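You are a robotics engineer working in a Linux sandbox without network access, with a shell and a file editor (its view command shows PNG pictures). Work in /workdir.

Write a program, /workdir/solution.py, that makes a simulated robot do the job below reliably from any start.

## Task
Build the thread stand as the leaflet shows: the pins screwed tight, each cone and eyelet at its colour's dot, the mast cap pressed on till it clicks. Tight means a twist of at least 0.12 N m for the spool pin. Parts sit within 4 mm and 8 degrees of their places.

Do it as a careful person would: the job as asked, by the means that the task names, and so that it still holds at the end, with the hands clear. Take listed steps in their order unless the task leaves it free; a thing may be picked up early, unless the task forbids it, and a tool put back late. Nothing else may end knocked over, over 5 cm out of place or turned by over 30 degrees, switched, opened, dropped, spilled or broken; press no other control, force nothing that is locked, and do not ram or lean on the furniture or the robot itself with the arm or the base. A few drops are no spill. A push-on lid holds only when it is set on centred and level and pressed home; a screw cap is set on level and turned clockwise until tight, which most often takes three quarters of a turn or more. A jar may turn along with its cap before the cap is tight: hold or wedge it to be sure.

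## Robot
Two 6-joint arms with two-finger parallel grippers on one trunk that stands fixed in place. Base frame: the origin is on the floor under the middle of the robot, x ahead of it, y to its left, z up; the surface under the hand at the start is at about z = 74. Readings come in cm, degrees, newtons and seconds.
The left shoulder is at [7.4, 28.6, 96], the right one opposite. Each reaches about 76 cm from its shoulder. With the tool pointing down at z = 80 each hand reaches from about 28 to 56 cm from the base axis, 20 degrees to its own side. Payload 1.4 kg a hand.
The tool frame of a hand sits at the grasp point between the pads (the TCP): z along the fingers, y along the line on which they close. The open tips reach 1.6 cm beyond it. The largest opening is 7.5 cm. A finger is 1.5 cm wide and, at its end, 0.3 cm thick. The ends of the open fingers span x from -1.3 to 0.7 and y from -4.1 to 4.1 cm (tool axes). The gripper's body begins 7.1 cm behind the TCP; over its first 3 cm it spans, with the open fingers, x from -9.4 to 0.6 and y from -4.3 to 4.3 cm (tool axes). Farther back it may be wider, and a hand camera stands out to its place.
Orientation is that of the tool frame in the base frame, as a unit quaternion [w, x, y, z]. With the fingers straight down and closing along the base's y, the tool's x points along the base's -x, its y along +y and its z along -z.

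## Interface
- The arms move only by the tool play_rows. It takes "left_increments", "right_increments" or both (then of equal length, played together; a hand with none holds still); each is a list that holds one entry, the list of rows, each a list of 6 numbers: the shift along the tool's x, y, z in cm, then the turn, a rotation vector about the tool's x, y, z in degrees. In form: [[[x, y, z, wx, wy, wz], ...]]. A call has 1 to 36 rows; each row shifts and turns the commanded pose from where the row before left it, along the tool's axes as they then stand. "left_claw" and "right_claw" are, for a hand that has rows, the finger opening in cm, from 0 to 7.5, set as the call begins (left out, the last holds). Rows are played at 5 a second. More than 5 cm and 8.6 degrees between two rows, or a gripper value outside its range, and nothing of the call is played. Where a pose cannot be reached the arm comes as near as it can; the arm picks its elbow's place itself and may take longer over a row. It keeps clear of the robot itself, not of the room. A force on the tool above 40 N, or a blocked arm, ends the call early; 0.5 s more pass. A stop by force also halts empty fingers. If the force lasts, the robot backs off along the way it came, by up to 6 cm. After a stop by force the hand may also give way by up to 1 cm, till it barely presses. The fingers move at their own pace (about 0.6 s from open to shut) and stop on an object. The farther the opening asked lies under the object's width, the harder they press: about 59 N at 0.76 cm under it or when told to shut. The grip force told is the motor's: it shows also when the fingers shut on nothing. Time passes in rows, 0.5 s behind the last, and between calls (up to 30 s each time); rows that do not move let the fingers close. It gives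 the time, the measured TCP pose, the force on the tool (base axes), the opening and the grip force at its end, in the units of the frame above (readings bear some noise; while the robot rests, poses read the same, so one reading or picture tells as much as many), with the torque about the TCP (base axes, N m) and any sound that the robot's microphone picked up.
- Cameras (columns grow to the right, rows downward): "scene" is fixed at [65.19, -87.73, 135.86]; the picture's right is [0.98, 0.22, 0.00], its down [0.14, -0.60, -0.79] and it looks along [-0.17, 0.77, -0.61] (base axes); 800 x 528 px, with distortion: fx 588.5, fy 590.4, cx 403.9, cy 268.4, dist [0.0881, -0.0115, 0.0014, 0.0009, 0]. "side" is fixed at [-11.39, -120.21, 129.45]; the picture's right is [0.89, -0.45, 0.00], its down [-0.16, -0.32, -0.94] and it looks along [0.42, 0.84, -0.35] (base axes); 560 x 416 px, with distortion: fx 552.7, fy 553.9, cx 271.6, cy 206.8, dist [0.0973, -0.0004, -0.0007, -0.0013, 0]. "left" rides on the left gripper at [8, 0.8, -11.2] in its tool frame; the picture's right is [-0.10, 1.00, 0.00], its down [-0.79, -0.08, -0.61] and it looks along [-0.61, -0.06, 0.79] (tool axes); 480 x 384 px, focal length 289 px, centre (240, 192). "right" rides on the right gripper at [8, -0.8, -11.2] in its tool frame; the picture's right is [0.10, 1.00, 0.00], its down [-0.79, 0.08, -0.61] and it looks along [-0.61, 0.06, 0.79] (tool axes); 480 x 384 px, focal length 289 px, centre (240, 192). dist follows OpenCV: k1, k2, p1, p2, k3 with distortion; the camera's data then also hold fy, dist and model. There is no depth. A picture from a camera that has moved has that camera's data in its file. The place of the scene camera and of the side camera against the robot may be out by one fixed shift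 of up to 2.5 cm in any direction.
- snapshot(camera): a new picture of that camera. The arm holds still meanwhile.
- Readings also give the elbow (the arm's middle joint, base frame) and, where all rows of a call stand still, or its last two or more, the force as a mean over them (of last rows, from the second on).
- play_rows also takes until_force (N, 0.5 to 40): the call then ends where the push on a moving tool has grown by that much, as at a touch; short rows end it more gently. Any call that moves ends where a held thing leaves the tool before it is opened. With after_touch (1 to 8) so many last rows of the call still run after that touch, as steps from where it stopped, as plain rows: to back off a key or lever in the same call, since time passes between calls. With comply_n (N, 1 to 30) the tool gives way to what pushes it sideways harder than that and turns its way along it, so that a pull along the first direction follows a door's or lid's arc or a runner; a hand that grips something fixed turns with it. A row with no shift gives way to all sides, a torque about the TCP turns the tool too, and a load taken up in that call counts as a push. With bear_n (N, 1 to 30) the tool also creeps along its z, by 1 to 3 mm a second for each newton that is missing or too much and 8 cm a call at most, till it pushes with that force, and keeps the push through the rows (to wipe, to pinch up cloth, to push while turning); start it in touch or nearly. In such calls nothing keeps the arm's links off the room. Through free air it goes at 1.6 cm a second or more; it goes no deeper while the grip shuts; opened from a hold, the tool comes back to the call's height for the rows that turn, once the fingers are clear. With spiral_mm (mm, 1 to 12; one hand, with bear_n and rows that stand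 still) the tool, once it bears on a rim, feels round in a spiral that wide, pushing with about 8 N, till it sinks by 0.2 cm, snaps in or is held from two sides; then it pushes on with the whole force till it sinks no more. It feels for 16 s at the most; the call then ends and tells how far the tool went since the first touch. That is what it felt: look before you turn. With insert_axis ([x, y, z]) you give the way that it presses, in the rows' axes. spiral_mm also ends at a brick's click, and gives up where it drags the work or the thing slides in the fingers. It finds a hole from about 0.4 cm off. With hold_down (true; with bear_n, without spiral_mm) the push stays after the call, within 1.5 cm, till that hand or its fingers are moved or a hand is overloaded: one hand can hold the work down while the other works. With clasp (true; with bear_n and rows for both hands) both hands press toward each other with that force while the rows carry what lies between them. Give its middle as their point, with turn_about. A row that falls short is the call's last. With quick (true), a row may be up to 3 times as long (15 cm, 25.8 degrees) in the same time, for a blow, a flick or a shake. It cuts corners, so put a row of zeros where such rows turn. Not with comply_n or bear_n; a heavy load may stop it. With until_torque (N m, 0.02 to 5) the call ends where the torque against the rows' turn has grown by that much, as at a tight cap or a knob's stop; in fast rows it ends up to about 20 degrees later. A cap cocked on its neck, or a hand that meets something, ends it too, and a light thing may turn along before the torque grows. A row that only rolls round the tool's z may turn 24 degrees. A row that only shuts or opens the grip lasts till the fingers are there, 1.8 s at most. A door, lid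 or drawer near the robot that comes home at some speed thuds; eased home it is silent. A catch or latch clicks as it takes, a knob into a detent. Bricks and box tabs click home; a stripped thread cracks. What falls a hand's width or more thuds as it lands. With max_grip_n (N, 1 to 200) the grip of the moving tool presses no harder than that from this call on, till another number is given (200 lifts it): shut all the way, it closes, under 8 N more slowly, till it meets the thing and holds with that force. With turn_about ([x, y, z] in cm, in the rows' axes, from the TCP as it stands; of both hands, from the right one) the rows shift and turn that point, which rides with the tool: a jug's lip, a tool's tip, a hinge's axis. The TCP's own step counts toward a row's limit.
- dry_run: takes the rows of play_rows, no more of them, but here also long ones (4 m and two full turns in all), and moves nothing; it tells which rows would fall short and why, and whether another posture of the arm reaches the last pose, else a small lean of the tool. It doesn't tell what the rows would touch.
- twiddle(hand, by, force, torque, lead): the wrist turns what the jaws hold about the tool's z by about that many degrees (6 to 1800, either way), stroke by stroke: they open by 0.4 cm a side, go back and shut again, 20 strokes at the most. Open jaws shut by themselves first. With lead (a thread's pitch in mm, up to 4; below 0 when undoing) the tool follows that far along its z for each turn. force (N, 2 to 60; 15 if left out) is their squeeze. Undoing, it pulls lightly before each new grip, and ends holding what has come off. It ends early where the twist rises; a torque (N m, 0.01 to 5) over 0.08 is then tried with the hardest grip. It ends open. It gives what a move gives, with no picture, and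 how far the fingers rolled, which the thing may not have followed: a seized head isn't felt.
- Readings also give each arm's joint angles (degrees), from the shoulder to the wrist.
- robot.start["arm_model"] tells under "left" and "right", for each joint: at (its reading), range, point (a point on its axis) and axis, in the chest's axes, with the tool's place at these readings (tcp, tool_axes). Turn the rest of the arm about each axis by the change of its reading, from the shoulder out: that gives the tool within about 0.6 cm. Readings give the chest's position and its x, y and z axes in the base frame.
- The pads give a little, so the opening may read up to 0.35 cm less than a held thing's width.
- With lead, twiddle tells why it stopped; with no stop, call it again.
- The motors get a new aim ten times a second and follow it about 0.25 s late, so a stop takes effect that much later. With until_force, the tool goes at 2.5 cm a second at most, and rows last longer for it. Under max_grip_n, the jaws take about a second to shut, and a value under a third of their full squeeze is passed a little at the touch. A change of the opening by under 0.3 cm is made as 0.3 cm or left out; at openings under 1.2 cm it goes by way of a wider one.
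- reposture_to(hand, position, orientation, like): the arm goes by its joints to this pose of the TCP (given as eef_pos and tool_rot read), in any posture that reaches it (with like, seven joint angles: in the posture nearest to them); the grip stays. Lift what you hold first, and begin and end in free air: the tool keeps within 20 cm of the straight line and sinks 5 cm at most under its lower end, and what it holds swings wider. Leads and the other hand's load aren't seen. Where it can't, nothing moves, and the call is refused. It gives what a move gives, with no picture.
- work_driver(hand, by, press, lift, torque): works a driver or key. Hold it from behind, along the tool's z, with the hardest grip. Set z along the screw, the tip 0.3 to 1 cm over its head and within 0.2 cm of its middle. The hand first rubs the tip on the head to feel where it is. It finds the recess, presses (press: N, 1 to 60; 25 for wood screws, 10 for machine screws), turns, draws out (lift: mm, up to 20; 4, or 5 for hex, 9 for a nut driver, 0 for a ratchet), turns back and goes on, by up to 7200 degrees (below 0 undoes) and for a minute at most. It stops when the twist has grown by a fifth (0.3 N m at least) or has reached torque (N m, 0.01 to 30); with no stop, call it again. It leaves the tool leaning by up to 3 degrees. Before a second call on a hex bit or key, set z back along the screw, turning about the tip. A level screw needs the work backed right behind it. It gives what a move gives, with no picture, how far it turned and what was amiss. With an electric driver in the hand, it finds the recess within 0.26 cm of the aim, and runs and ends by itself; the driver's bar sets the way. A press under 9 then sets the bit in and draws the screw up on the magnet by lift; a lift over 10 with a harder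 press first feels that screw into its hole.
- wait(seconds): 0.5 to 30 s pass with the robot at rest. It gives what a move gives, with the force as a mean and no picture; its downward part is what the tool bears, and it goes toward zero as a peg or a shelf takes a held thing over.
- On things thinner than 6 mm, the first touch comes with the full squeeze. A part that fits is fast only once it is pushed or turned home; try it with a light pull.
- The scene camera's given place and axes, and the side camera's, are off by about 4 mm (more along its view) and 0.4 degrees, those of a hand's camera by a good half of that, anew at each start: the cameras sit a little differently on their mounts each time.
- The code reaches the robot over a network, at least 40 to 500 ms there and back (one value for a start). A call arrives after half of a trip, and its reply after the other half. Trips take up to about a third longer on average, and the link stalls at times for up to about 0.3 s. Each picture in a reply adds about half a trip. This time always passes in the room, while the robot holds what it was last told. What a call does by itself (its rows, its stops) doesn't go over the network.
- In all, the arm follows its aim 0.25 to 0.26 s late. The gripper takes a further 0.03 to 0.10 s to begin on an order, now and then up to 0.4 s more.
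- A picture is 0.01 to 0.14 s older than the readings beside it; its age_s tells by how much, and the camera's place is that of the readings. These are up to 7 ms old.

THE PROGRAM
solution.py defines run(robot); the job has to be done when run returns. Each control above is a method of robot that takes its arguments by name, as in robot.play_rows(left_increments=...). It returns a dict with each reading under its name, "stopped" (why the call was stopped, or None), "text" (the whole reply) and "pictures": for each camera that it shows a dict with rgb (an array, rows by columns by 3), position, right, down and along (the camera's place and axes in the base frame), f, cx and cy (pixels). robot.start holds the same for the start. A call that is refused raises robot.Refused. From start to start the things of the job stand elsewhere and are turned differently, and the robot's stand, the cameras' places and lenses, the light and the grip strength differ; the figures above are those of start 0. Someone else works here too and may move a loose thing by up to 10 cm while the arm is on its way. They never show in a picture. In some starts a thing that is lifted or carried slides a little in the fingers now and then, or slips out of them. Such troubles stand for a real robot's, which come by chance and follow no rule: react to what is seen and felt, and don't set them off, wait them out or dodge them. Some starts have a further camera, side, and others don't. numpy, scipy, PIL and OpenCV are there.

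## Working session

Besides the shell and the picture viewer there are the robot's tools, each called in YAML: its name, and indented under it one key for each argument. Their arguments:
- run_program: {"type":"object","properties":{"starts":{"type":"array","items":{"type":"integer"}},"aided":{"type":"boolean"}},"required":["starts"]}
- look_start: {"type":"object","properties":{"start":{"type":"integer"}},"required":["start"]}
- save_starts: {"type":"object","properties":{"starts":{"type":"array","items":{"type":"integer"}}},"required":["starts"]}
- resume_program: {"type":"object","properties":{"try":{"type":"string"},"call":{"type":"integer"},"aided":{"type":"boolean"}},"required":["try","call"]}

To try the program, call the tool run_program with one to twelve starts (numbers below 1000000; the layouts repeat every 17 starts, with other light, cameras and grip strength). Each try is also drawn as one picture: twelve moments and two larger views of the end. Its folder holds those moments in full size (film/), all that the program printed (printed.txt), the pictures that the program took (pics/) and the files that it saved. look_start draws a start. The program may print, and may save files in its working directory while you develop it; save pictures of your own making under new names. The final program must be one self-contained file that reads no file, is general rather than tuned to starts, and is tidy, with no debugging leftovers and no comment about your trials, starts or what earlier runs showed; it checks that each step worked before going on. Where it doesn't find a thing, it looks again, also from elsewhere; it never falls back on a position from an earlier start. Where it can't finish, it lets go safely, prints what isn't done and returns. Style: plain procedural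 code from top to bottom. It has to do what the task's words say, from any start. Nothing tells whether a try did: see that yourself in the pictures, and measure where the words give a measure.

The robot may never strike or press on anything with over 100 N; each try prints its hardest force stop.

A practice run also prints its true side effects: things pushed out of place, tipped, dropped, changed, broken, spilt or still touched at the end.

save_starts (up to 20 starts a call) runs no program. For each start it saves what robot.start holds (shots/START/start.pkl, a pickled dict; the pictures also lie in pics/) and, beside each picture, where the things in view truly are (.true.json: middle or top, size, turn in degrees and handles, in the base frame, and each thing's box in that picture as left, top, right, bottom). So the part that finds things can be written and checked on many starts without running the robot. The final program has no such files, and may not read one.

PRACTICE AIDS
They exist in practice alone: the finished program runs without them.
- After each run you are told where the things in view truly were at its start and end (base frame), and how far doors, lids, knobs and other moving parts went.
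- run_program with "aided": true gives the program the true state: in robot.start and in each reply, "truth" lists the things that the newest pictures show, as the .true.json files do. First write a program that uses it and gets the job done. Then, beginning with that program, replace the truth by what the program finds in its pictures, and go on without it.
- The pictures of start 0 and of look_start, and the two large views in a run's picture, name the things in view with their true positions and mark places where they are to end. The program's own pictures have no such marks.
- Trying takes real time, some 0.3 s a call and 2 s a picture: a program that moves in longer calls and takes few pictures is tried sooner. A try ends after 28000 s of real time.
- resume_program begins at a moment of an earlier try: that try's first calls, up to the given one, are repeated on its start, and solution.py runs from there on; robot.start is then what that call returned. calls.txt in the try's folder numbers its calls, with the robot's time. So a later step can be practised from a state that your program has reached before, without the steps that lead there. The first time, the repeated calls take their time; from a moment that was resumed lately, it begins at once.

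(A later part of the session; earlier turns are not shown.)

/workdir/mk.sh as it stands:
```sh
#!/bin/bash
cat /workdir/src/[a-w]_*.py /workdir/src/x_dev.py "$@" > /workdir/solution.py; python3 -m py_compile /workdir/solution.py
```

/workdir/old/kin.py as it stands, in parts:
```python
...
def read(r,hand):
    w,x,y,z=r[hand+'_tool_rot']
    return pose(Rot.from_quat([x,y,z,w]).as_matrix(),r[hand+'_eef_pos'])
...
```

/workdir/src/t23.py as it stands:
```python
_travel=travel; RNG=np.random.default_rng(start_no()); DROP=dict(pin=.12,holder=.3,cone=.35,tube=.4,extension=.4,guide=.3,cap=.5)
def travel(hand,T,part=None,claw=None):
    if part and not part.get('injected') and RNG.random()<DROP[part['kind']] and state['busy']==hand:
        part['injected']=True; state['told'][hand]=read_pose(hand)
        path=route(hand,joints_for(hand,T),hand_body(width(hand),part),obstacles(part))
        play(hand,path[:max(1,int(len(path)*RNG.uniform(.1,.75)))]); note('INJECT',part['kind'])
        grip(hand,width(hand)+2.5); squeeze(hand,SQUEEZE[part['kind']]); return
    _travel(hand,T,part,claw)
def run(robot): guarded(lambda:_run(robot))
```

run_program:
  starts: [43,44,45,46,47,48,49,50]
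  aided: true

```text
start 43: the program ran to its end; ended at 0 s after 0 calls; force stops 0; side effects: none; picture: runs/035_start43/film.png
truly, at the start (base frame, cm): thread stand base middle [53.0, -11.0, 76.2], turned -90.0 degrees; cone holder middle [30.7, -3.6, 76.2], turned -6.0 degrees; thread cone middle [59.0, -52.0, 79.5], turned -131.0 degrees; cone holder middle [71.7, 23.8, 76.2], turned -63.0 degrees; thread cone middle [42.7, -52.2, 79.5], turned -130.0 degrees; cone holder middle [59.0, 12.1, 76.2], turned 43.0 degrees; thread cone middle [66.9, -35.8, 79.5], turned 83.0 degrees; cone holder middle [40.9, 35.1, 76.2], turned -129.0 degrees; thread cone middle [51.1, -39.2, 79.5], turned -96.0 degrees; mast tube middle [36.4, -36.0, 81.0], turned -89.0 degrees; mast extension middle [36.4, -42.4, 81.1], turned -89.0 degrees; thread guide middle [37.6, -11.0, 74.7], turned -90.0 degrees; spool pin middle [42.1, -4.1, 74.7], turned -88.0 degrees; spool pin middle [44.7, 12.9, 74.7], turned 89.0 degrees; spool pin middle [33.6, 9.0, 74.7], turned -132.0 degrees; spool pin middle [52.8, 19.1, 74.7], turned -173.0 degrees
truly, at the end (base frame, cm): thread stand base middle [53.0, -11.0, 76.2], turned -90.0 degrees; cone holder middle [30.7, -3.6, 76.2], turned -6.0 degrees; thread cone middle [59.0, -52.0, 79.5], turned -131.0 degrees; cone holder middle [71.7, 23.8, 76.2], turned -63.0 degrees; thread cone middle [42.7, -52.2, 79.5], turned -130.0 degrees; cone holder middle [59.0, 12.1, 76.2], turned 43.0 degrees; thread cone middle [66.9, -35.8, 79.5], turned 83.0 degrees; cone holder middle [40.9, 35.1, 76.2], turned -129.0 degrees; thread cone middle [51.1, -39.2, 79.5], turned -96.0 degrees; mast tube middle [36.4, -36.0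, 81.0], turned -89.0 degrees; mast extension middle [36.4, -42.4, 81.1], turned -89.0 degrees; thread guide middle [37.6, -11.0, 74.7], turned -90.0 degrees; spool pin middle [42.1, -4.1, 74.7], turned -88.0 degrees; spool pin middle [44.7, 12.9, 74.7], turned 89.0 degrees; spool pin middle [33.6, 9.0, 74.7], turned -132.0 degrees; spool pin middle [52.8, 19.1, 74.7], turned -173.0 degrees
Traceback (most recent call last):
  File "solution.py", line 1902, in guarded
    try: fn()
         ~~^^
  File "solution.py", line 1917, in <lambda>
    def run(robot): guarded(lambda:_run(robot))
                                   ^^^^
NameError: name '_run' is not defined. Did you mean: 'run'?

start 44: the program ran to its end; ended at 0 s after 0 calls; force stops 0; side effects: none; picture: runs/035_start44/film.png
truly, at the start (base frame, cm): thread stand base middle [51.7, -10.1, 76.2], turned -96.0 degrees; cone holder middle [49.6, 25.3, 76.2], turned -66.0 degrees; thread cone middle [58.1, -45.0, 79.5], turned -51.0 degrees; cone holder middle [69.7, 6.1, 76.2], turned -48.0 degrees; thread cone middle [48.4, -60.4, 79.5], turned -66.0 degrees; cone holder middle [37.2, 5.0, 76.2], turned 135.0 degrees; thread cone middle [54.7, -32.5, 79.5], turned -69.0 degrees; cone holder middle [65.0, 30.2, 76.2], turned -109.0 degrees; thread cone middle [47.1, -42.4, 79.5], turned 111.0 degrees; mast tube middle [29.8, -41.2, 81.0], turned -66.0 degrees; mast extension middle [32.4, -47.1, 81.1], turned -66.0 degrees; thread guide middle [26.1, -4.1, 74.7], turned 88.0 degrees; spool pin middle [36.6, -7.7, 74.7], turned 35.0 degrees; spool pin middle [32.2, 14.7, 74.7], turned 148.0 degrees; spool pin middle [30.3, 19.3, 74.7], turned -147.0 degrees; spool pin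 middle [33.9, 26.7, 74.7], turned 15.0 degrees
truly, at the end (base frame, cm): thread stand base middle [51.7, -10.1, 76.2], turned -96.0 degrees; cone holder middle [49.6, 25.3, 76.2], turned -66.0 degrees; thread cone middle [58.1, -45.0, 79.5], turned -51.0 degrees; cone holder middle [69.7, 6.1, 76.2], turned -48.0 degrees; thread cone middle [48.4, -60.4, 79.5], turned -66.0 degrees; cone holder middle [37.2, 5.0, 76.2], turned 135.0 degrees; thread cone middle [54.7, -32.5, 79.5], turned -69.0 degrees; cone holder middle [65.0, 30.2, 76.2], turned -109.0 degrees; thread cone middle [47.1, -42.4, 79.5], turned 111.0 degrees; mast tube middle [29.8, -41.2, 81.0], turned -66.0 degrees; mast extension middle [32.4, -47.1, 81.1], turned -66.0 degrees; thread guide middle [26.1, -4.1, 74.7], turned 88.0 degrees; spool pin middle [36.6, -7.7, 74.7], turned 35.0 degrees; spool pin middle [32.2, 14.7, 74.7], turned 148.0 degrees; spool pin middle [30.3, 19.3, 74.7], turned -147.0 degrees; spool pin middle [33.9, 26.7, 74.7], turned 15.0 degrees
Traceback (most recent call last):
  File "solution.py", line 1902, in guarded
    try: fn()
         ~~^^
  File "solution.py", line 1917, in <lambda>
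    def run(robot): guarded(lambda:_run(robot))
                                   ^^^^
NameError: name '_run' is not defined. Did you mean: 'run'?

start 45: the program ran to its end; ended at 0 s after 0 calls; force stops 0; side effects: none; picture: runs/035_start45/film.png
truly, at the start (base frame, cm): thread stand base middle [53.3, -10.9, 76.2], turned -87.0 degrees; cone holder middle [70.1, 17.5, 76.2], turned 62.0 degrees; thread cone middle [57.6, -56.9, 79.5], turned -165.0 degrees; cone holder middle [41.5, 28.9, 76.2], turned -85.0 degrees; thread cone middle [47.3, -53.8, 79.5], turned -23.0 degrees; cone holder middle [63.7, 29.0, 76.2], turned -138.0 degrees; thread cone middle [52.3, -35.4, 79.5], turned 103.0 degrees; cone holder middle [28.5, 38.8, 76.2], turned 62.0 degrees; thread cone middle [43.7, -36.7, 79.5], turned -66.0 degrees; mast tube middle [29.1, -42.8, 81.0], turned -65.0 degrees; mast extension middle [31.8, -48.6, 81.1], turned -65.0 degrees; thread guide middle [25.4, -15.0, 74.7], turned 99.0 degrees; spool pin middle [35.9, -3.1, 74.7], turned 161.0 degrees; spool pin middle [43.9, 13.1, 74.7], turned 54.0 degrees; spool pin middle [32.5, 17.7, 74.7], turned 100.0 degrees; spool pin middle [29.3, 27.4, 74.7], turned -174.0 degrees
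truly, at the end (base frame, cm): thread stand base middle [53.3, -10.9, 76.2], turned -87.0 degrees; cone holder middle [70.1, 17.5, 76.2], turned 62.0 degrees; thread cone middle [57.6, -56.9, 79.5], turned -165.0 degrees; cone holder middle [41.5, 28.9, 76.2], turned -85.0 degrees; thread cone middle [47.3, -53.8, 79.5], turned -23.0 degrees; cone holder middle [63.7, 29.0, 76.2], turned -138.0 degrees; thread cone middle [52.3, -35.4, 79.5], turned 103.0 degrees; cone holder middle [28.5, 38.8, 76.2], turned 62.0 degrees; thread cone middle [43.7, -36.7, 79.5], turned -66.0 degrees; mast tube middle [29.1, -42.8, 81.0], turned -65.0 degrees; mast extension middle [31.8, -48.6, 81.1], turned -65.0 degrees; thread guide middle [25.4, -15.0, 74.7], turned 99.0 degrees; spool pin middle [35.9, -3.1, 74.7], turned 161.0 degrees; spool pin middle [43.9, 13.1, 74.7], turned 54.0 degrees; spool pin middle [32.5, 17.7, 74.7], turned 100.0 degrees; spool pin middle [29.3, 27.4, 74.7], turned -174.0 degrees
Traceback (most recent call last):
  File "solution.py", line 1902, in guarded
    try: fn()
         ~~^^
  File "solution.py", line 1917, in <lambda>
    def run(robot): guarded(lambda:_run(robot))
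                                   ^^^^
NameError: name '_run' is not defined. Did you mean: 'run'?

start 46: the program ran to its end; ended at 0 s after 0 calls; force stops 0; side effects: none; picture: runs/035_start46/film.png
truly, at the start (base frame, cm): thread stand base middle [52.8, -10.1, 76.2], turned -155.0 degrees; cone holder middle [32.1, 39.4, 76.2], turned -165.0 degrees; thread cone middle [58.3, -43.4, 79.5], turned -132.0 degrees; cone holder middle [44.8, 36.1, 76.2], turned -12.0 degrees; thread cone middle [45.3, -42.3, 79.5], turned -31.0 degrees; cone holder middle [55.5, 13.7, 76.2], turned 3.0 degrees; thread cone middle [65.7, -29.0, 79.5], turned 130.0 degrees; cone holder middle [67.9, 13.3, 76.2], turned 52.0 degrees; thread cone middle [44.2, -29.7, 79.5], turned -110.0 degrees; mast tube middle [33.0, -36.1, 81.0], turned -88.0 degrees; mast extension middle [33.3, -42.5, 81.1], turned -88.0 degrees; thread guide middle [29.6, 0.2, 74.7], turned 85.0 degrees; spool pin middle [38.9, 13.6, 74.7], turned -107.0 degrees; spool pin middle [32.5, 22.2, 74.7], turned 65.0 degrees; spool pin middle [50.9, 25.3, 74.7], turned 132.0 degrees; spool pin middle [28.9, 27.4, 74.7], turned -85.0 degrees
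truly, at the end (base frame, cm): thread stand base middle [52.8, -10.1, 76.2], turned -155.0 degrees; cone holder middle [32.1, 39.4, 76.2], turned -165.0 degrees; thread cone middle [58.3, -43.4, 79.5], turned -132.0 degrees; cone holder middle [44.8, 36.1, 76.2], turned -12.0 degrees; thread cone middle [45.3, -42.3, 79.5], turned -31.0 degrees; cone holder middle [55.5, 13.7, 76.2], turned 3.0 degrees; thread cone middle [65.7, -29.0, 79.5], turned 130.0 degrees; cone holder middle [67.9, 13.3, 76.2], turned 52.0 degrees; thread cone middle [44.2, -29.7, 79.5], turned -110.0 degrees; mast tube middle [33.0, -36.1, 81.0], turned -88.0 degrees; mast extension middle [33.3, -42.5, 81.1], turned -88.0 degrees; thread guide middle [29.6, 0.2, 74.7], turned 85.0 degrees; spool pin middle [38.9, 13.6, 74.7], turned -107.0 degrees; spool pin middle [32.5, 22.2, 74.7], turned 65.0 degrees; spool pin middle [50.9, 25.3, 74.7], turned 132.0 degrees; spool pin middle [28.9, 27.4, 74.7], turned -85.0 degrees
Traceback (most recent call last):
  File "solution.py", line 1902, in guarded
    try: fn()
         ~~^^
  File "solution.py", line 1917, in <lambda>
    def run(robot): guarded(lambda:_run(robot))
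                                   ^^^^
NameError: name '_run' is not defined. Did you mean: 'run'?

start 47: the program ran to its end; ended at 0 s after 0 calls; force stops 0; side effects: none; picture: runs/035_start47/film.png
truly, at the start (base frame, cm): thread stand base middle [53.0, -11.9, 76.2], turned -89.0 degrees; cone holder middle [66.9, -14.0, 76.2], turned 19.0 degrees; thread cone middle [57.0, -49.6, 79.5], turned 40.0 degrees; cone holder middle [65.2, 16.8, 76.2], turned -133.0 degrees; thread cone middle [56.8, -60.0, 79.5], turned -4.0 degrees; cone holder middle [36.5, 37.2, 76.2], turned -162.0 degrees; thread cone middle [65.3, -34.3, 79.5], turned 148.0 degrees; cone holder middle [51.7, 13.5, 76.2], turned -135.0 degrees; thread cone middle [49.9, -40.0, 79.5], turned 76.0 degrees; mast tube middle [36.5, -37.8, 81.0], turned -73.0 degrees; mast extension middle [38.4, -43.9, 81.1], turned -73.0 degrees; thread guide middle [39.1, -14.3, 74.7], turned 82.0 degrees; spool pin middle [35.3, 3.2, 74.7], turned -175.0 degrees; spool pin middle [36.4, 11.0, 74.7], turned -174.0 degrees; spool pin middle [40.4, 19.7, 74.7], turned -136.0 degrees; spool pin middle [55.8, 27.5, 74.7], turned -77.0 degrees
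truly, at the end (base frame, cm): thread stand base middle [53.0, -11.9, 76.2], turned -89.0 degrees; cone holder middle [66.9, -14.0, 76.2], turned 19.0 degrees; thread cone middle [57.0, -49.6, 79.5], turned 40.0 degrees; cone holder middle [65.2, 16.8, 76.2], turned -133.0 degrees; thread cone middle [56.8, -60.0, 79.5], turned -4.0 degrees; cone holder middle [36.5, 37.2, 76.2], turned -162.0 degrees; thread cone middle [65.3, -34.3, 79.5], turned 148.0 degrees; cone holder middle [51.7, 13.5, 76.2], turned -135.0 degrees; thread cone middle [49.9, -40.0, 79.5], turned 76.0 degrees; mast tube middle [36.5, -37.8, 81.0], turned -73.0 degrees; mast extension middle [38.4, -43.9, 81.1], turned -73.0 degrees; thread guide middle [39.1, -14.3, 74.7], turned 82.0 degrees; spool pin middle [35.3, 3.2, 74.7], turned -175.0 degrees; spool pin middle [36.4, 11.0, 74.7], turned -174.0 degrees; spool pin middle [40.4, 19.7, 74.7], turned -136.0 degrees; spool pin middle [55.8, 27.5, 74.7], turned -77.0 degrees
Traceback (most recent call last):
  File "solution.py", line 1902, in guarded
    try: fn()
         ~~^^
  File "solution.py", line 1917, in <lambda>
    def run(robot): guarded(lambda:_run(robot))
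                                   ^^^^
NameError: name '_run' is not defined. Did you mean: 'run'?

start 48: the program ran to its end; ended at 0 s after 0 calls; force stops 0; side effects: none; picture: runs/035_start48/film.png
truly, at the start (base frame, cm): thread stand base middle [54.0, -11.6, 76.2], turned 87.0 degrees; cone holder middle [30.9, 28.4, 76.2], turned -106.0 degrees; thread cone middle [65.5, -42.3, 79.5], turned -49.0 degrees; cone holder middle [48.5, 25.2, 76.2], turned -176.0 degrees; thread cone middle [58.2, -52.5, 79.5], turned 3.0 degrees; cone holder middle [64.0, 18.8, 76.2], turned -139.0 degrees; thread cone middle [54.7, -39.6, 79.5], turned 140.0 degrees; cone holder middle [39.1, 16.4, 76.2], turned 46.0 degrees; thread cone middle [40.4, -38.3, 79.5], turned 92.0 degrees; mast tube middle [39.5, -50.0, 81.0], turned -96.0 degrees; mast extension middle [38.8, -56.4, 81.1], turned -96.0 degrees; thread guide middle [35.2, -19.2, 74.7], turned -97.0 degrees; spool pin middle [41.3, 2.4, 74.7], turned -35.0 degrees; spool pin middle [29.1, 0.1, 74.7], turned -159.0 degrees; spool pin middle [29.8, 15.9, 74.7], turned -66.0 degrees; spool pin middle [54.4, 15.9, 74.7], turned -68.0 degrees
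truly, at the end (base frame, cm): thread stand base middle [54.0, -11.6, 76.2], turned 87.0 degrees; cone holder middle [30.9, 28.4, 76.2], turned -106.0 degrees; thread cone middle [65.5, -42.3, 79.5], turned -49.0 degrees; cone holder middle [48.5, 25.2, 76.2], turned -176.0 degrees; thread cone middle [58.2, -52.5, 79.5], turned 3.0 degrees; cone holder middle [64.0, 18.8, 76.2], turned -139.0 degrees; thread cone middle [54.7, -39.6, 79.5], turned 140.0 degrees; cone holder middle [39.1, 16.4, 76.2], turned 46.0 degrees; thread cone middle [40.4, -38.3, 79.5], turned 92.0 degrees; mast tube middle [39.5, -50.0, 81.0], turned -96.0 degrees; mast extension middle [38.8, -56.4, 81.1], turned -96.0 degrees; thread guide middle [35.2, -19.2, 74.7], turned -97.0 degrees; spool pin middle [41.3, 2.4, 74.7], turned -35.0 degrees; spool pin middle [29.1, 0.1, 74.7], turned -159.0 degrees; spool pin middle [29.8, 15.9, 74.7], turned -66.0 degrees; spool pin middle [54.4, 15.9, 74.7], turned -68.0 degrees
Traceback (most recent call last):
  File "solution.py", line 1902, in guarded
    try: fn()
         ~~^^
  File "solution.py", line 1917, in <lambda>
    def run(robot): guarded(lambda:_run(robot))
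                                   ^^^^
NameError: name '_run' is not defined. Did you mean: 'run'?

start 49: the program ran to its end; ended at 0 s after 0 calls; force stops 0; side effects: none; picture: runs/035_start49/film.png
truly, at the start (base frame, cm): thread stand base middle [47.2, 0.0, 76.2], turned -91.0 degrees; cone holder middle [61.5, -10.2, 76.2], turned -152.0 degrees; thread cone middle [57.4, -45.2, 79.5], turned 27.0 degrees; cone holder middle [28.7, 16.1, 76.2], turned 18.0 degrees; thread cone middle [45.6, -37.9, 79.5], turned -11.0 degrees; cone holder middle [42.3, 48.1, 76.2], turned 10.0 degrees; thread cone middle [72.4, -28.5, 79.5], turned 56.0 degrees; cone holder middle [54.6, 32.9, 76.2], turned 2.0 degrees; thread cone middle [41.5, -23.0, 79.5], turned 24.0 degrees; mast tube middle [33.2, -34.0, 81.0], turned -119.0 degrees; mast extension middle [30.2, -39.6, 81.1], turned -119.0 degrees; thread guide middle [31.7, -1.7, 74.7], turned -63.0 degrees; spool pin middle [49.5, 21.3, 74.7], turned 157.0 degrees; spool pin middle [38.9, 22.5, 74.7], turned -146.0 degrees; spool pin middle [29.5, 22.9, 78.0], turned -109.0 degrees; spool pin middle [37.4, 31.0, 74.7], turned 50.0 degrees
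truly, at the end (base frame, cm): thread stand base middle [47.2, 0.0, 76.2], turned -91.0 degrees; cone holder middle [61.5, -10.2, 76.2], turned -152.0 degrees; thread cone middle [57.4, -45.2, 79.5], turned 27.0 degrees; cone holder middle [28.7, 16.1, 76.2], turned 18.0 degrees; thread cone middle [45.6, -37.9, 79.5], turned -11.0 degrees; cone holder middle [42.3, 48.1, 76.2], turned 10.0 degrees; thread cone middle [72.4, -28.5, 79.5], turned 56.0 degrees; cone holder middle [54.6, 32.9, 76.2], turned 2.0 degrees; thread cone middle [41.5, -23.0, 79.5], turned 24.0 degrees; mast tube middle [33.2, -34.0, 81.0], turned -119.0 degrees; mast extension middle [30.2, -39.6, 81.1], turned -119.0 degrees; thread guide middle [31.7, -1.7, 74.7], turned -63.0 degrees; spool pin middle [49.5, 21.3, 74.7], turned 157.0 degrees; spool pin middle [38.9, 22.5, 74.7], turned -146.0 degrees; spool pin middle [29.5, 22.9, 78.0], turned -109.0 degrees; spool pin middle [37.4, 31.0, 74.7], turned 50.0 degrees
Traceback (most recent call last):
  File "solution.py", line 1902, in guarded
    try: fn()
         ~~^^
  File "solution.py", line 1917, in <lambda>
    def run(robot): guarded(lambda:_run(robot))
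                                   ^^^^
NameError: name '_run' is not defined. Did you mean: 'run'?

start 50: the program ran to its end; ended at 0 s after 0 calls; force stops 0; side effects: none; picture: runs/035_start50/film.png
truly, at the start (base frame, cm): thread stand base middle [45.5, -16.2, 76.2], turned -106.0 degrees; cone holder middle [48.7, 20.3, 76.2], turned 12.0 degrees; thread cone middle [66.2, -56.2, 79.5], turned 21.0 degrees; cone holder middle [62.3, 3.5, 76.2], turned 123.0 degrees; thread cone middle [49.3, -49.6, 79.5], turned -11.0 degrees; cone holder middle [49.8, 8.5, 76.2], turned 8.0 degrees; thread cone middle [61.3, -34.9, 79.5], turned -92.0 degrees; cone holder middle [40.4, 34.7, 76.2], turned 117.0 degrees; thread cone middle [42.2, -40.4, 79.5], turned 112.0 degrees; mast tube middle [33.6, -48.9, 81.0], turned -92.0 degrees; mast extension middle [33.5, -55.2, 81.1], turned -92.0 degrees; thread guide middle [25.9, -25.8, 74.7], turned -93.0 degrees; spool pin middle [28.5, -1.3, 74.7], turned 68.0 degrees; spool pin middle [31.7, 8.5, 74.7], turned -41.0 degrees; spool pin middle [39.1, 14.9, 74.7], turned 53.0 degrees; spool pin middle [28.5, 17.9, 74.7], turned -23.0 degrees
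truly, at the end (base frame, cm): thread stand base middle [45.5, -16.2, 76.2], turned -106.0 degrees; cone holder middle [48.7, 20.3, 76.2], turned 12.0 degrees; thread cone middle [66.2, -56.2, 79.5], turned 21.0 degrees; cone holder middle [62.3, 3.5, 76.2], turned 123.0 degrees; thread cone middle [49.3, -49.6, 79.5], turned -11.0 degrees; cone holder middle [49.8, 8.5, 76.2], turned 8.0 degrees; thread cone middle [61.3, -34.9, 79.5], turned -92.0 degrees; cone holder middle [40.4, 34.7, 76.2], turned 117.0 degrees; thread cone middle [42.2, -40.4, 79.5], turned 112.0 degrees; mast tube middle [33.6, -48.9, 81.0], turned -92.0 degrees; mast extension middle [33.5, -55.2, 81.1], turned -92.0 degrees; thread guide middle [25.9, -25.8, 74.7], turned -93.0 degrees; spool pin middle [28.5, -1.3, 74.7], turned 68.0 degrees; spool pin middle [31.7, 8.5, 74.7], turned -41.0 degrees; spool pin middle [39.1, 14.9, 74.7], turned 53.0 degrees; spool pin middle [28.5, 17.9, 74.7], turned -23.0 degrees
Traceback (most recent call last):
  File "solution.py", line 1902, in guarded
    try: fn()
         ~~^^
  File "solution.py", line 1917, in <lambda>
    def run(robot): guarded(lambda:_run(robot))
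                                   ^^^^
NameError: name '_run' is not defined. Did you mean: 'run'?
```

```bash
cd /workdir && rm -rf runs/035_*; cat src/t22.py; sed -i '$d' src/t23.py; cat > chk.py <<'E'
import dis,builtins,types,sys,os
os.chdir('/tmp'); src=open('/workdir/solution.py').read(); code=compile(src,'s','exec'); defined=set(dir(builtins)); used={}
def walk(c):
    for i in dis.get_instructions(c):
        if i.opname in('STORE_NAME','STORE_GLOBAL'): defined.add(i.argval)
        if i.opname in('LOAD_GLOBAL','LOAD_NAME'): used[i.argval]=c.co_name
    for k in c.co_consts:
        if isinstance(k,types.CodeType): walk(k)
walk(code); print('undefined:',{k:v for k,v in used.items() if k not in defined}); print('unused:',sorted(k for k in defined-set(dir(builtins))-set(used)))
E
echo 'python3 /workdir/chk.py' >> mk.sh; ./mk.sh src/t22.py src/t23.py; mkdir -p /tmp/x_start1 && cd /tmp/x_start1 && python3 -c "
import sys; sys.path.insert(0,'/workdir'); import solution; print('ok')"
```

```text
_run=run; _begin=begin; _bearings=get_bearings
def begin(robot): state['resumed']=robot.start['time']>0 and resume(robot); state['resumed'] or _begin(robot)
def get_bearings():
    if not state['resumed']: _bearings(); grip('left',0); note('MAPPED',len(state['parts']),state['reply']['time']); save_state(f"s{state['reply']['time']:.1f}")
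def run(robot): guarded(lambda:_run(robot))
undefined: {}
unused: []
ok
```

run_program:
  starts: [43,44,45,46,47,48,49,50]
  aided: true

```text
start 43: the program ran to its end; ended at 2062 s after 1036 calls; force stops 0; side effects: none; picture: runs/036_start43/film.png
truly, at the start (base frame, cm): thread stand base middle [53.0, -11.0, 76.2], turned -90.0 degrees; cone holder middle [30.7, -3.6, 76.2], turned -6.0 degrees; thread cone middle [59.0, -52.0, 79.5], turned -131.0 degrees; cone holder middle [71.7, 23.8, 76.2], turned -63.0 degrees; thread cone middle [42.7, -52.2, 79.5], turned -130.0 degrees; cone holder middle [59.0, 12.1, 76.2], turned 43.0 degrees; thread cone middle [66.9, -35.8, 79.5], turned 83.0 degrees; cone holder middle [40.9, 35.1, 76.2], turned -129.0 degrees; thread cone middle [51.1, -39.2, 79.5], turned -96.0 degrees; mast tube middle [36.4, -36.0, 81.0], turned -89.0 degrees; mast extension middle [36.4, -42.4, 81.1], turned -89.0 degrees; thread guide middle [37.6, -11.0, 74.7], turned -90.0 degrees; spool pin middle [42.1, -4.1, 74.7], turned -88.0 degrees; spool pin middle [44.7, 12.9, 74.7], turned 89.0 degrees; spool pin middle [33.6, 9.0, 74.7], turned -132.0 degrees; spool pin middle [52.8, 19.1, 74.7], turned -173.0 degrees
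truly, at the end (base frame, cm): thread stand base middle [52.9, -11.0, 76.2], turned -90.0 degrees; cone holder middle [52.2, 1.0, 79.2], turned 27.0 degrees; thread cone middle [52.2, 1.1, 82.8], turned -101.0 degrees; cone holder middle [52.1, -23.0, 79.2], turned -101.0 degrees; thread cone middle [52.1, -6.9, 82.8], turned -71.0 degrees; cone holder middle [52.1, -15.0, 79.2], turned 14.0 degrees; thread cone middle [52.1, -15.0, 82.8], turned 99.0 degrees; cone holder middle [52.1, -7.0, 79.2], turned 171.0 degrees; thread cone middle [52.1, -22.9, 82.8], turned -66.0 degrees; mast tube middle [57.3, -11.0, 81.8], turned -90.0 degrees; mast extension middle [57.3, -11.0, 92.0], turned -90.0 degrees; thread guide middle [56.9, -11.0, 96.8], turned -90.0 degrees; spool pin middle [52.1, -15.0, 79.6], turned -100.0 degrees; spool pin middle [52.1, -23.0, 79.6], turned 102.0 degrees; spool pin middle [52.1, 1.0, 79.6], turned 163.0 degrees; spool pin middle [52.1, -7.0, 79.6], turned 29.0 degrees
The thread stand is built.

start 44: the program ran to its end; ended at 2175 s after 1327 calls; force stops 5, the hardest at 42 N; side effects: none; picture: runs/036_start44/film.png
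truly, at the start (base frame, cm): thread stand base middle [51.7, -10.1, 76.2], turned -96.0 degrees; cone holder middle [49.6, 25.3, 76.2], turned -66.0 degrees; thread cone middle [58.1, -45.0, 79.5], turned -51.0 degrees; cone holder middle [69.7, 6.1, 76.2], turned -48.0 degrees; thread cone middle [48.4, -60.4, 79.5], turned -66.0 degrees; cone holder middle [37.2, 5.0, 76.2], turned 135.0 degrees; thread cone middle [54.7, -32.5, 79.5], turned -69.0 degrees; cone holder middle [65.0, 30.2, 76.2], turned -109.0 degrees; thread cone middle [47.1, -42.4, 79.5], turned 111.0 degrees; mast tube middle [29.8, -41.2, 81.0], turned -66.0 degrees; mast extension middle [32.4, -47.1, 81.1], turned -66.0 degrees; thread guide middle [26.1, -4.1, 74.7], turned 88.0 degrees; spool pin middle [36.6, -7.7, 74.7], turned 35.0 degrees; spool pin middle [32.2, 14.7, 74.7], turned 148.0 degrees; spool pin middle [30.3, 19.3, 74.7], turned -147.0 degrees; spool pin middle [33.9, 26.7, 74.7], turned 15.0 degrees
truly, at the end (base frame, cm): thread stand base middle [53.0, -9.4, 76.2], turned -100.0 degrees; cone holder middle [54.2, 2.5, 79.2], turned -80.0 degrees; thread cone middle [54.2, 2.6, 82.8], turned -32.0 degrees; cone holder middle [50.2, -21.1, 79.2], turned -67.0 degrees; thread cone middle [52.9, -5.5, 82.8], turned -31.0 degrees; cone holder middle [52.9, -5.4, 79.2], turned 125.0 degrees; thread cone middle [51.5, -13.3, 82.8], turned 10.0 degrees; cone holder middle [51.5, -13.3, 79.2], turned -126.0 degrees; thread cone middle [50.3, -21.1, 82.8], turned 147.0 degrees; mast tube middle [57.3, -10.2, 81.8], turned -101.0 degrees; mast extension middle [57.3, -10.2, 92.0], turned -100.0 degrees; thread guide middle [56.9, -10.1, 96.8], turned -100.0 degrees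; spool pin middle [54.3, 2.5, 79.6], turned -100.0 degrees; spool pin middle [51.5, -13.2, 79.6], turned 115.0 degrees; spool pin middle [50.1, -21.1, 79.6], turned 91.0 degrees; spool pin middle [52.9, -5.4, 79.6], turned 130.0 degrees
Not done: a pin is not felt to be tight

start 45: the program ran to its end; ended at 2239 s after 1474 calls; force stops 0; side effects: none; picture: runs/036_start45/film.png
truly, at the start (base frame, cm): thread stand base middle [53.3, -10.9, 76.2], turned -87.0 degrees; cone holder middle [70.1, 17.5, 76.2], turned 62.0 degrees; thread cone middle [57.6, -56.9, 79.5], turned -165.0 degrees; cone holder middle [41.5, 28.9, 76.2], turned -85.0 degrees; thread cone middle [47.3, -53.8, 79.5], turned -23.0 degrees; cone holder middle [63.7, 29.0, 76.2], turned -138.0 degrees; thread cone middle [52.3, -35.4, 79.5], turned 103.0 degrees; cone holder middle [28.5, 38.8, 76.2], turned 62.0 degrees; thread cone middle [43.7, -36.7, 79.5], turned -66.0 degrees; mast tube middle [29.1, -42.8, 81.0], turned -65.0 degrees; mast extension middle [31.8, -48.6, 81.1], turned -65.0 degrees; thread guide middle [25.4, -15.0, 74.7], turned 99.0 degrees; spool pin middle [35.9, -3.1, 74.7], turned 161.0 degrees; spool pin middle [43.9, 13.1, 74.7], turned 54.0 degrees; spool pin middle [32.5, 17.7, 74.7], turned 100.0 degrees; spool pin middle [29.3, 27.4, 74.7], turned -174.0 degrees
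truly, at the end (base frame, cm): thread stand base middle [53.2, -10.9, 76.2], turned -87.0 degrees; cone holder middle [53.2, -22.9, 79.2], turned 36.0 degrees; thread cone middle [51.8, 1.2, 82.8], turned -108.0 degrees; cone holder middle [51.8, 1.1, 79.2], turned -116.0 degrees; thread cone middle [52.3, -7.0, 82.8], turned 25.0 degrees; cone holder middle [52.3, -7.0, 79.2], turned -166.0 degrees; thread cone middle [52.8, -14.9, 82.8], turned 121.0 degrees; cone holder middle [52.7, -14.9, 79.2], turned -55.0 degrees; thread cone middle [53.3, -23.0, 82.8], turned -47.0 degrees; mast tube middle [57.6, -10.6, 81.8], turned -87.0 degrees; mast extension middle [57.6, -10.7, 92.0], turned -87.0 degrees; thread guide middle [57.2, -10.7, 96.8], turned -86.0 degrees; spool pin middle [52.2, -6.9, 79.6], turned -152.0 degrees; spool pin middle [51.8, 1.1, 79.6], turned 175.0 degrees; spool pin middle [52.7, -14.9, 79.6], turned 36.0 degrees; spool pin middle [53.1, -22.9, 79.6], turned 157.0 degrees
Stopped: there is no room to work
Not done: 1 x cap

start 46: the program ran to its end; ended at 2969 s after 1564 calls; force stops 0; side effects: none; picture: runs/036_start46/film.png
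truly, at the start (base frame, cm): thread stand base middle [52.8, -10.1, 76.2], turned -155.0 degrees; cone holder middle [32.1, 39.4, 76.2], turned -165.0 degrees; thread cone middle [58.3, -43.4, 79.5], turned -132.0 degrees; cone holder middle [44.8, 36.1, 76.2], turned -12.0 degrees; thread cone middle [45.3, -42.3, 79.5], turned -31.0 degrees; cone holder middle [55.5, 13.7, 76.2], turned 3.0 degrees; thread cone middle [65.7, -29.0, 79.5], turned 130.0 degrees; cone holder middle [67.9, 13.3, 76.2], turned 52.0 degrees; thread cone middle [44.2, -29.7, 79.5], turned -110.0 degrees; mast tube middle [33.0, -36.1, 81.0], turned -88.0 degrees; mast extension middle [33.3, -42.5, 81.1], turned -88.0 degrees; thread guide middle [29.6, 0.2, 74.7], turned 85.0 degrees; spool pin middle [38.9, 13.6, 74.7], turned -107.0 degrees; spool pin middle [32.5, 22.2, 74.7], turned 65.0 degrees; spool pin middle [50.9, 25.3, 74.7], turned 132.0 degrees; spool pin middle [28.9, 27.4, 74.7], turned -85.0 degrees
truly, at the end (base frame, cm): thread stand base middle [53.0, -8.8, 76.2], turned -152.0 degrees; cone holder middle [49.1, -10.0, 79.2], turned 104.0 degrees; thread cone middle [63.3, -2.5, 83.0], turned -104.0 degrees; cone holder middle [56.2, -6.2, 79.2], turned -61.0 degrees; thread cone middle [56.3, -6.3, 82.8], turned 14.0 degrees; cone holder middle [63.2, -2.5, 79.4], turned -32.0 degrees; thread cone middle [49.2, -10.0, 82.8], turned 159.0 degrees; cone holder middle [42.0, -13.6, 79.2], turned 19.0 degrees; thread cone middle [42.1, -13.6, 82.8], turned -89.0 degrees; mast tube middle [55.0, -12.7, 81.8], turned 28.0 degrees; mast extension middle [55.0, -12.7, 92.0], turned 28.0 degrees; thread guide middle [44.5, 4.8, 75.3], turned -149.0 degrees; spool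 pin middle [42.0, -13.7, 79.6], turned 86.0 degrees; spool pin middle [49.0, -9.9, 79.6], turned 52.0 degrees; spool pin middle [56.1, -6.2, 79.6], turned 178.0 degrees; mast cap middle [37.2, -29.2, 74.9], turned -47.0 degrees
Stopped: the guide can't be found
Not done: 1 x guide, 1 x cap, a pin is not felt to be tight

start 47: the program ran to its end; ended at 785 s after 370 calls; force stops 0; side effects: none; picture: runs/036_start47/film.png
truly, at the start (base frame, cm): thread stand base middle [53.0, -11.9, 76.2], turned -89.0 degrees; cone holder middle [66.9, -14.0, 76.2], turned 19.0 degrees; thread cone middle [57.0, -49.6, 79.5], turned 40.0 degrees; cone holder middle [65.2, 16.8, 76.2], turned -133.0 degrees; thread cone middle [56.8, -60.0, 79.5], turned -4.0 degrees; cone holder middle [36.5, 37.2, 76.2], turned -162.0 degrees; thread cone middle [65.3, -34.3, 79.5], turned 148.0 degrees; cone holder middle [51.7, 13.5, 76.2], turned -135.0 degrees; thread cone middle [49.9, -40.0, 79.5], turned 76.0 degrees; mast tube middle [36.5, -37.8, 81.0], turned -73.0 degrees; mast extension middle [38.4, -43.9, 81.1], turned -73.0 degrees; thread guide middle [39.1, -14.3, 74.7], turned 82.0 degrees; spool pin middle [35.3, 3.2, 74.7], turned -175.0 degrees; spool pin middle [36.4, 11.0, 74.7], turned -174.0 degrees; spool pin middle [40.4, 19.7, 74.7], turned -136.0 degrees; spool pin middle [55.8, 27.5, 74.7], turned -77.0 degrees
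truly, at the end (base frame, cm): thread stand base middle [52.9, -11.9, 76.2], turned -89.0 degrees; cone holder middle [66.9, -14.0, 76.2], turned 19.0 degrees; thread cone middle [57.0, -49.6, 79.5], turned 40.0 degrees; cone holder middle [65.2, 16.8, 76.2], turned -133.0 degrees; thread cone middle [56.8, -60.0, 79.5], turned -4.0 degrees; cone holder middle [36.5, 37.2, 76.2], turned -162.0 degrees; thread cone middle [65.3, -34.3, 79.5], turned 148.0 degrees; cone holder middle [51.7, 13.5, 76.2], turned -135.0 degrees; thread cone middle [49.9, -40.0, 79.5], turned 76.0 degrees; mast tube middle [36.5, -37.8, 81.0], turned -73.0 degrees; mast extension middle [38.4, -43.9, 81.1], turned -73.0 degrees; thread guide middle [39.1, -14.3, 74.7], turned 82.0 degrees; spool pin middle [56.8, -2.7, 76.3], turned 113.0 degrees; spool pin middle [36.4, 11.0, 74.7], turned -174.0 degrees; spool pin middle [51.9, 0.1, 79.6], turned 167.0 degrees; spool pin middle [55.8, 27.5, 74.7], turned -77.0 degrees
Stopped: the pin can't be found
Not done: 3 x pin, 4 x holder, 4 x cone, 1 x tube, 1 x extension, 1 x guide, 1 x cap

start 48: the program ran to its end; ended at 2013 s after 1132 calls; force stops 0; side effects: none; picture: runs/036_start48/film.png
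truly, at the start (base frame, cm): thread stand base middle [54.0, -11.6, 76.2], turned 87.0 degrees; cone holder middle [30.9, 28.4, 76.2], turned -106.0 degrees; thread cone middle [65.5, -42.3, 79.5], turned -49.0 degrees; cone holder middle [48.5, 25.2, 76.2], turned -176.0 degrees; thread cone middle [58.2, -52.5, 79.5], turned 3.0 degrees; cone holder middle [64.0, 18.8, 76.2], turned -139.0 degrees; thread cone middle [54.7, -39.6, 79.5], turned 140.0 degrees; cone holder middle [39.1, 16.4, 76.2], turned 46.0 degrees; thread cone middle [40.4, -38.3, 79.5], turned 92.0 degrees; mast tube middle [39.5, -50.0, 81.0], turned -96.0 degrees; mast extension middle [38.8, -56.4, 81.1], turned -96.0 degrees; thread guide middle [35.2, -19.2, 74.7], turned -97.0 degrees; spool pin middle [41.3, 2.4, 74.7], turned -35.0 degrees; spool pin middle [29.1, 0.1, 74.7], turned -159.0 degrees; spool pin middle [29.8, 15.9, 74.7], turned -66.0 degrees; spool pin middle [54.4, 15.9, 74.7], turned -68.0 degrees
truly, at the end (base frame, cm): thread stand base middle [53.8, -11.6, 76.2], turned 87.0 degrees; cone holder middle [54.0, -23.6, 79.2], turned -154.0 degrees; thread cone middle [54.0, -23.6, 82.8], turned -24.0 degrees; cone holder middle [54.9, -7.6, 79.2], turned -180.0 degrees; thread cone middle [54.5, -15.7, 82.8], turned 43.0 degrees; cone holder middle [55.4, 0.4, 79.2], turned -158.0 degrees; thread cone middle [55.0, -7.6, 82.8], turned 165.0 degrees; cone holder middle [54.5, -15.7, 79.2], turned 13.0 degrees; thread cone middle [55.5, 0.4, 82.8], turned 134.0 degrees; mast tube middle [49.4, -11.4, 81.8], turned 87.0 degrees; mast extension middle [49.4, -11.4, 92.0], turned 86.0 degrees; thread guide middle [49.9, -11.4, 96.8], turned 86.0 degrees; spool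 pin middle [54.4, -15.6, 79.6], turned -162.0 degrees; spool pin middle [54.0, -23.6, 79.6], turned 7.0 degrees; spool pin middle [55.3, 0.3, 79.6], turned -172.0 degrees; spool pin middle [54.9, -7.7, 79.6], turned 132.0 degrees
The thread stand is built.

start 49: the program ran to its end; ended at 1700 s after 889 calls; force stops 0; side effects: none; picture: runs/036_start49/film.png
truly, at the start (base frame, cm): thread stand base middle [47.2, 0.0, 76.2], turned -91.0 degrees; cone holder middle [61.5, -10.2, 76.2], turned -152.0 degrees; thread cone middle [57.4, -45.2, 79.5], turned 27.0 degrees; cone holder middle [28.7, 16.1, 76.2], turned 18.0 degrees; thread cone middle [45.6, -37.9, 79.5], turned -11.0 degrees; cone holder middle [42.3, 48.1, 76.2], turned 10.0 degrees; thread cone middle [72.4, -28.5, 79.5], turned 56.0 degrees; cone holder middle [54.6, 32.9, 76.2], turned 2.0 degrees; thread cone middle [41.5, -23.0, 79.5], turned 24.0 degrees; mast tube middle [33.2, -34.0, 81.0], turned -119.0 degrees; mast extension middle [30.2, -39.6, 81.1], turned -119.0 degrees; thread guide middle [31.7, -1.7, 74.7], turned -63.0 degrees; spool pin middle [49.5, 21.3, 74.7], turned 157.0 degrees; spool pin middle [38.9, 22.5, 74.7], turned -146.0 degrees; spool pin middle [29.5, 22.9, 78.0], turned -109.0 degrees; spool pin middle [37.4, 31.0, 74.7], turned 50.0 degrees
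truly, at the end (base frame, cm): thread stand base middle [47.1, -0.1, 76.2], turned -91.0 degrees; cone holder middle [46.2, -4.0, 79.2], turned -153.0 degrees; thread cone middle [46.6, 11.9, 82.8], turned 72.0 degrees; cone holder middle [46.6, 11.9, 79.2], turned 61.0 degrees; thread cone middle [46.4, 3.9, 82.8], turned 80.0 degrees; cone holder middle [46.1, -12.1, 79.2], turned -36.0 degrees; thread cone middle [46.3, -4.0, 82.8], turned 70.0 degrees; cone holder middle [46.4, 4.0, 79.2], turned -27.0 degrees; thread cone middle [46.2, -12.1, 82.8], turned 38.0 degrees; mast tube middle [58.4, -15.6, 75.5], turned -100.0 degrees; mast extension middle [30.1, -39.6, 81.1], turned -118.0 degrees; thread guide middle [44.0, 26.4, 74.7], turned -15.0 degrees; spool pin middle [46.6, 12.0, 79.6], turned 49.0 degrees; spool pin middle [46.1, -12.0, 79.6], turned 25.0 degrees; spool pin middle [46.4, 4.0, 79.6], turned -42.0 degrees; spool pin middle [46.2, -4.0, 79.6], turned 118.0 degrees
Stopped: there is no room to work
Not done: 1 x tube, 1 x extension, 1 x guide, 1 x cap

start 50: the program ran to its end; ended at 1100 s after 549 calls; force stops 0; side effects: none; picture: runs/036_start50/film.png
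truly, at the start (base frame, cm): thread stand base middle [45.5, -16.2, 76.2], turned -106.0 degrees; cone holder middle [48.7, 20.3, 76.2], turned 12.0 degrees; thread cone middle [66.2, -56.2, 79.5], turned 21.0 degrees; cone holder middle [62.3, 3.5, 76.2], turned 123.0 degrees; thread cone middle [49.3, -49.6, 79.5], turned -11.0 degrees; cone holder middle [49.8, 8.5, 76.2], turned 8.0 degrees; thread cone middle [61.3, -34.9, 79.5], turned -92.0 degrees; cone holder middle [40.4, 34.7, 76.2], turned 117.0 degrees; thread cone middle [42.2, -40.4, 79.5], turned 112.0 degrees; mast tube middle [33.6, -48.9, 81.0], turned -92.0 degrees; mast extension middle [33.5, -55.2, 81.1], turned -92.0 degrees; thread guide middle [25.9, -25.8, 74.7], turned -93.0 degrees; spool pin middle [28.5, -1.3, 74.7], turned 68.0 degrees; spool pin middle [31.7, 8.5, 74.7], turned -41.0 degrees; spool pin middle [39.1, 14.9, 74.7], turned 53.0 degrees; spool pin middle [28.5, 17.9, 74.7], turned -23.0 degrees
truly, at the end (base frame, cm): thread stand base middle [45.5, -16.2, 76.2], turned -106.0 degrees; cone holder middle [48.7, 20.3, 76.2], turned 12.0 degrees; thread cone middle [66.2, -56.2, 79.5], turned 21.0 degrees; cone holder middle [62.3, 3.5, 76.2], turned 123.0 degrees; thread cone middle [49.3, -49.6, 79.5], turned -11.0 degrees; cone holder middle [51.7, 8.8, 76.2], turned 1.0 degrees; thread cone middle [35.3, 8.7, 79.5], turned -31.0 degrees; cone holder middle [40.4, 34.7, 76.2], turned 117.0 degrees; thread cone middle [45.3, 9.0, 79.5], turned 180.0 degrees; mast tube middle [33.6, -48.9, 81.0], turned -92.0 degrees; mast extension middle [33.5, -55.2, 81.1], turned -92.0 degrees; thread guide middle [25.9, -25.8, 74.7], turned -93.0 degrees; spool pin middle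 [28.5, -1.3, 74.7], turned 68.0 degrees; spool pin middle [48.0, -4.5, 79.6], turned -131.0 degrees; spool pin middle [43.6, -19.9, 79.6], turned -70.0 degrees; spool pin middle [45.8, -12.2, 79.6], turned 120.0 degrees
Stopped: there is no room to work
Not done: 1 x pin, 4 x holder, 4 x cone, 1 x tube, 1 x extension, 1 x guide, 1 x cap
```

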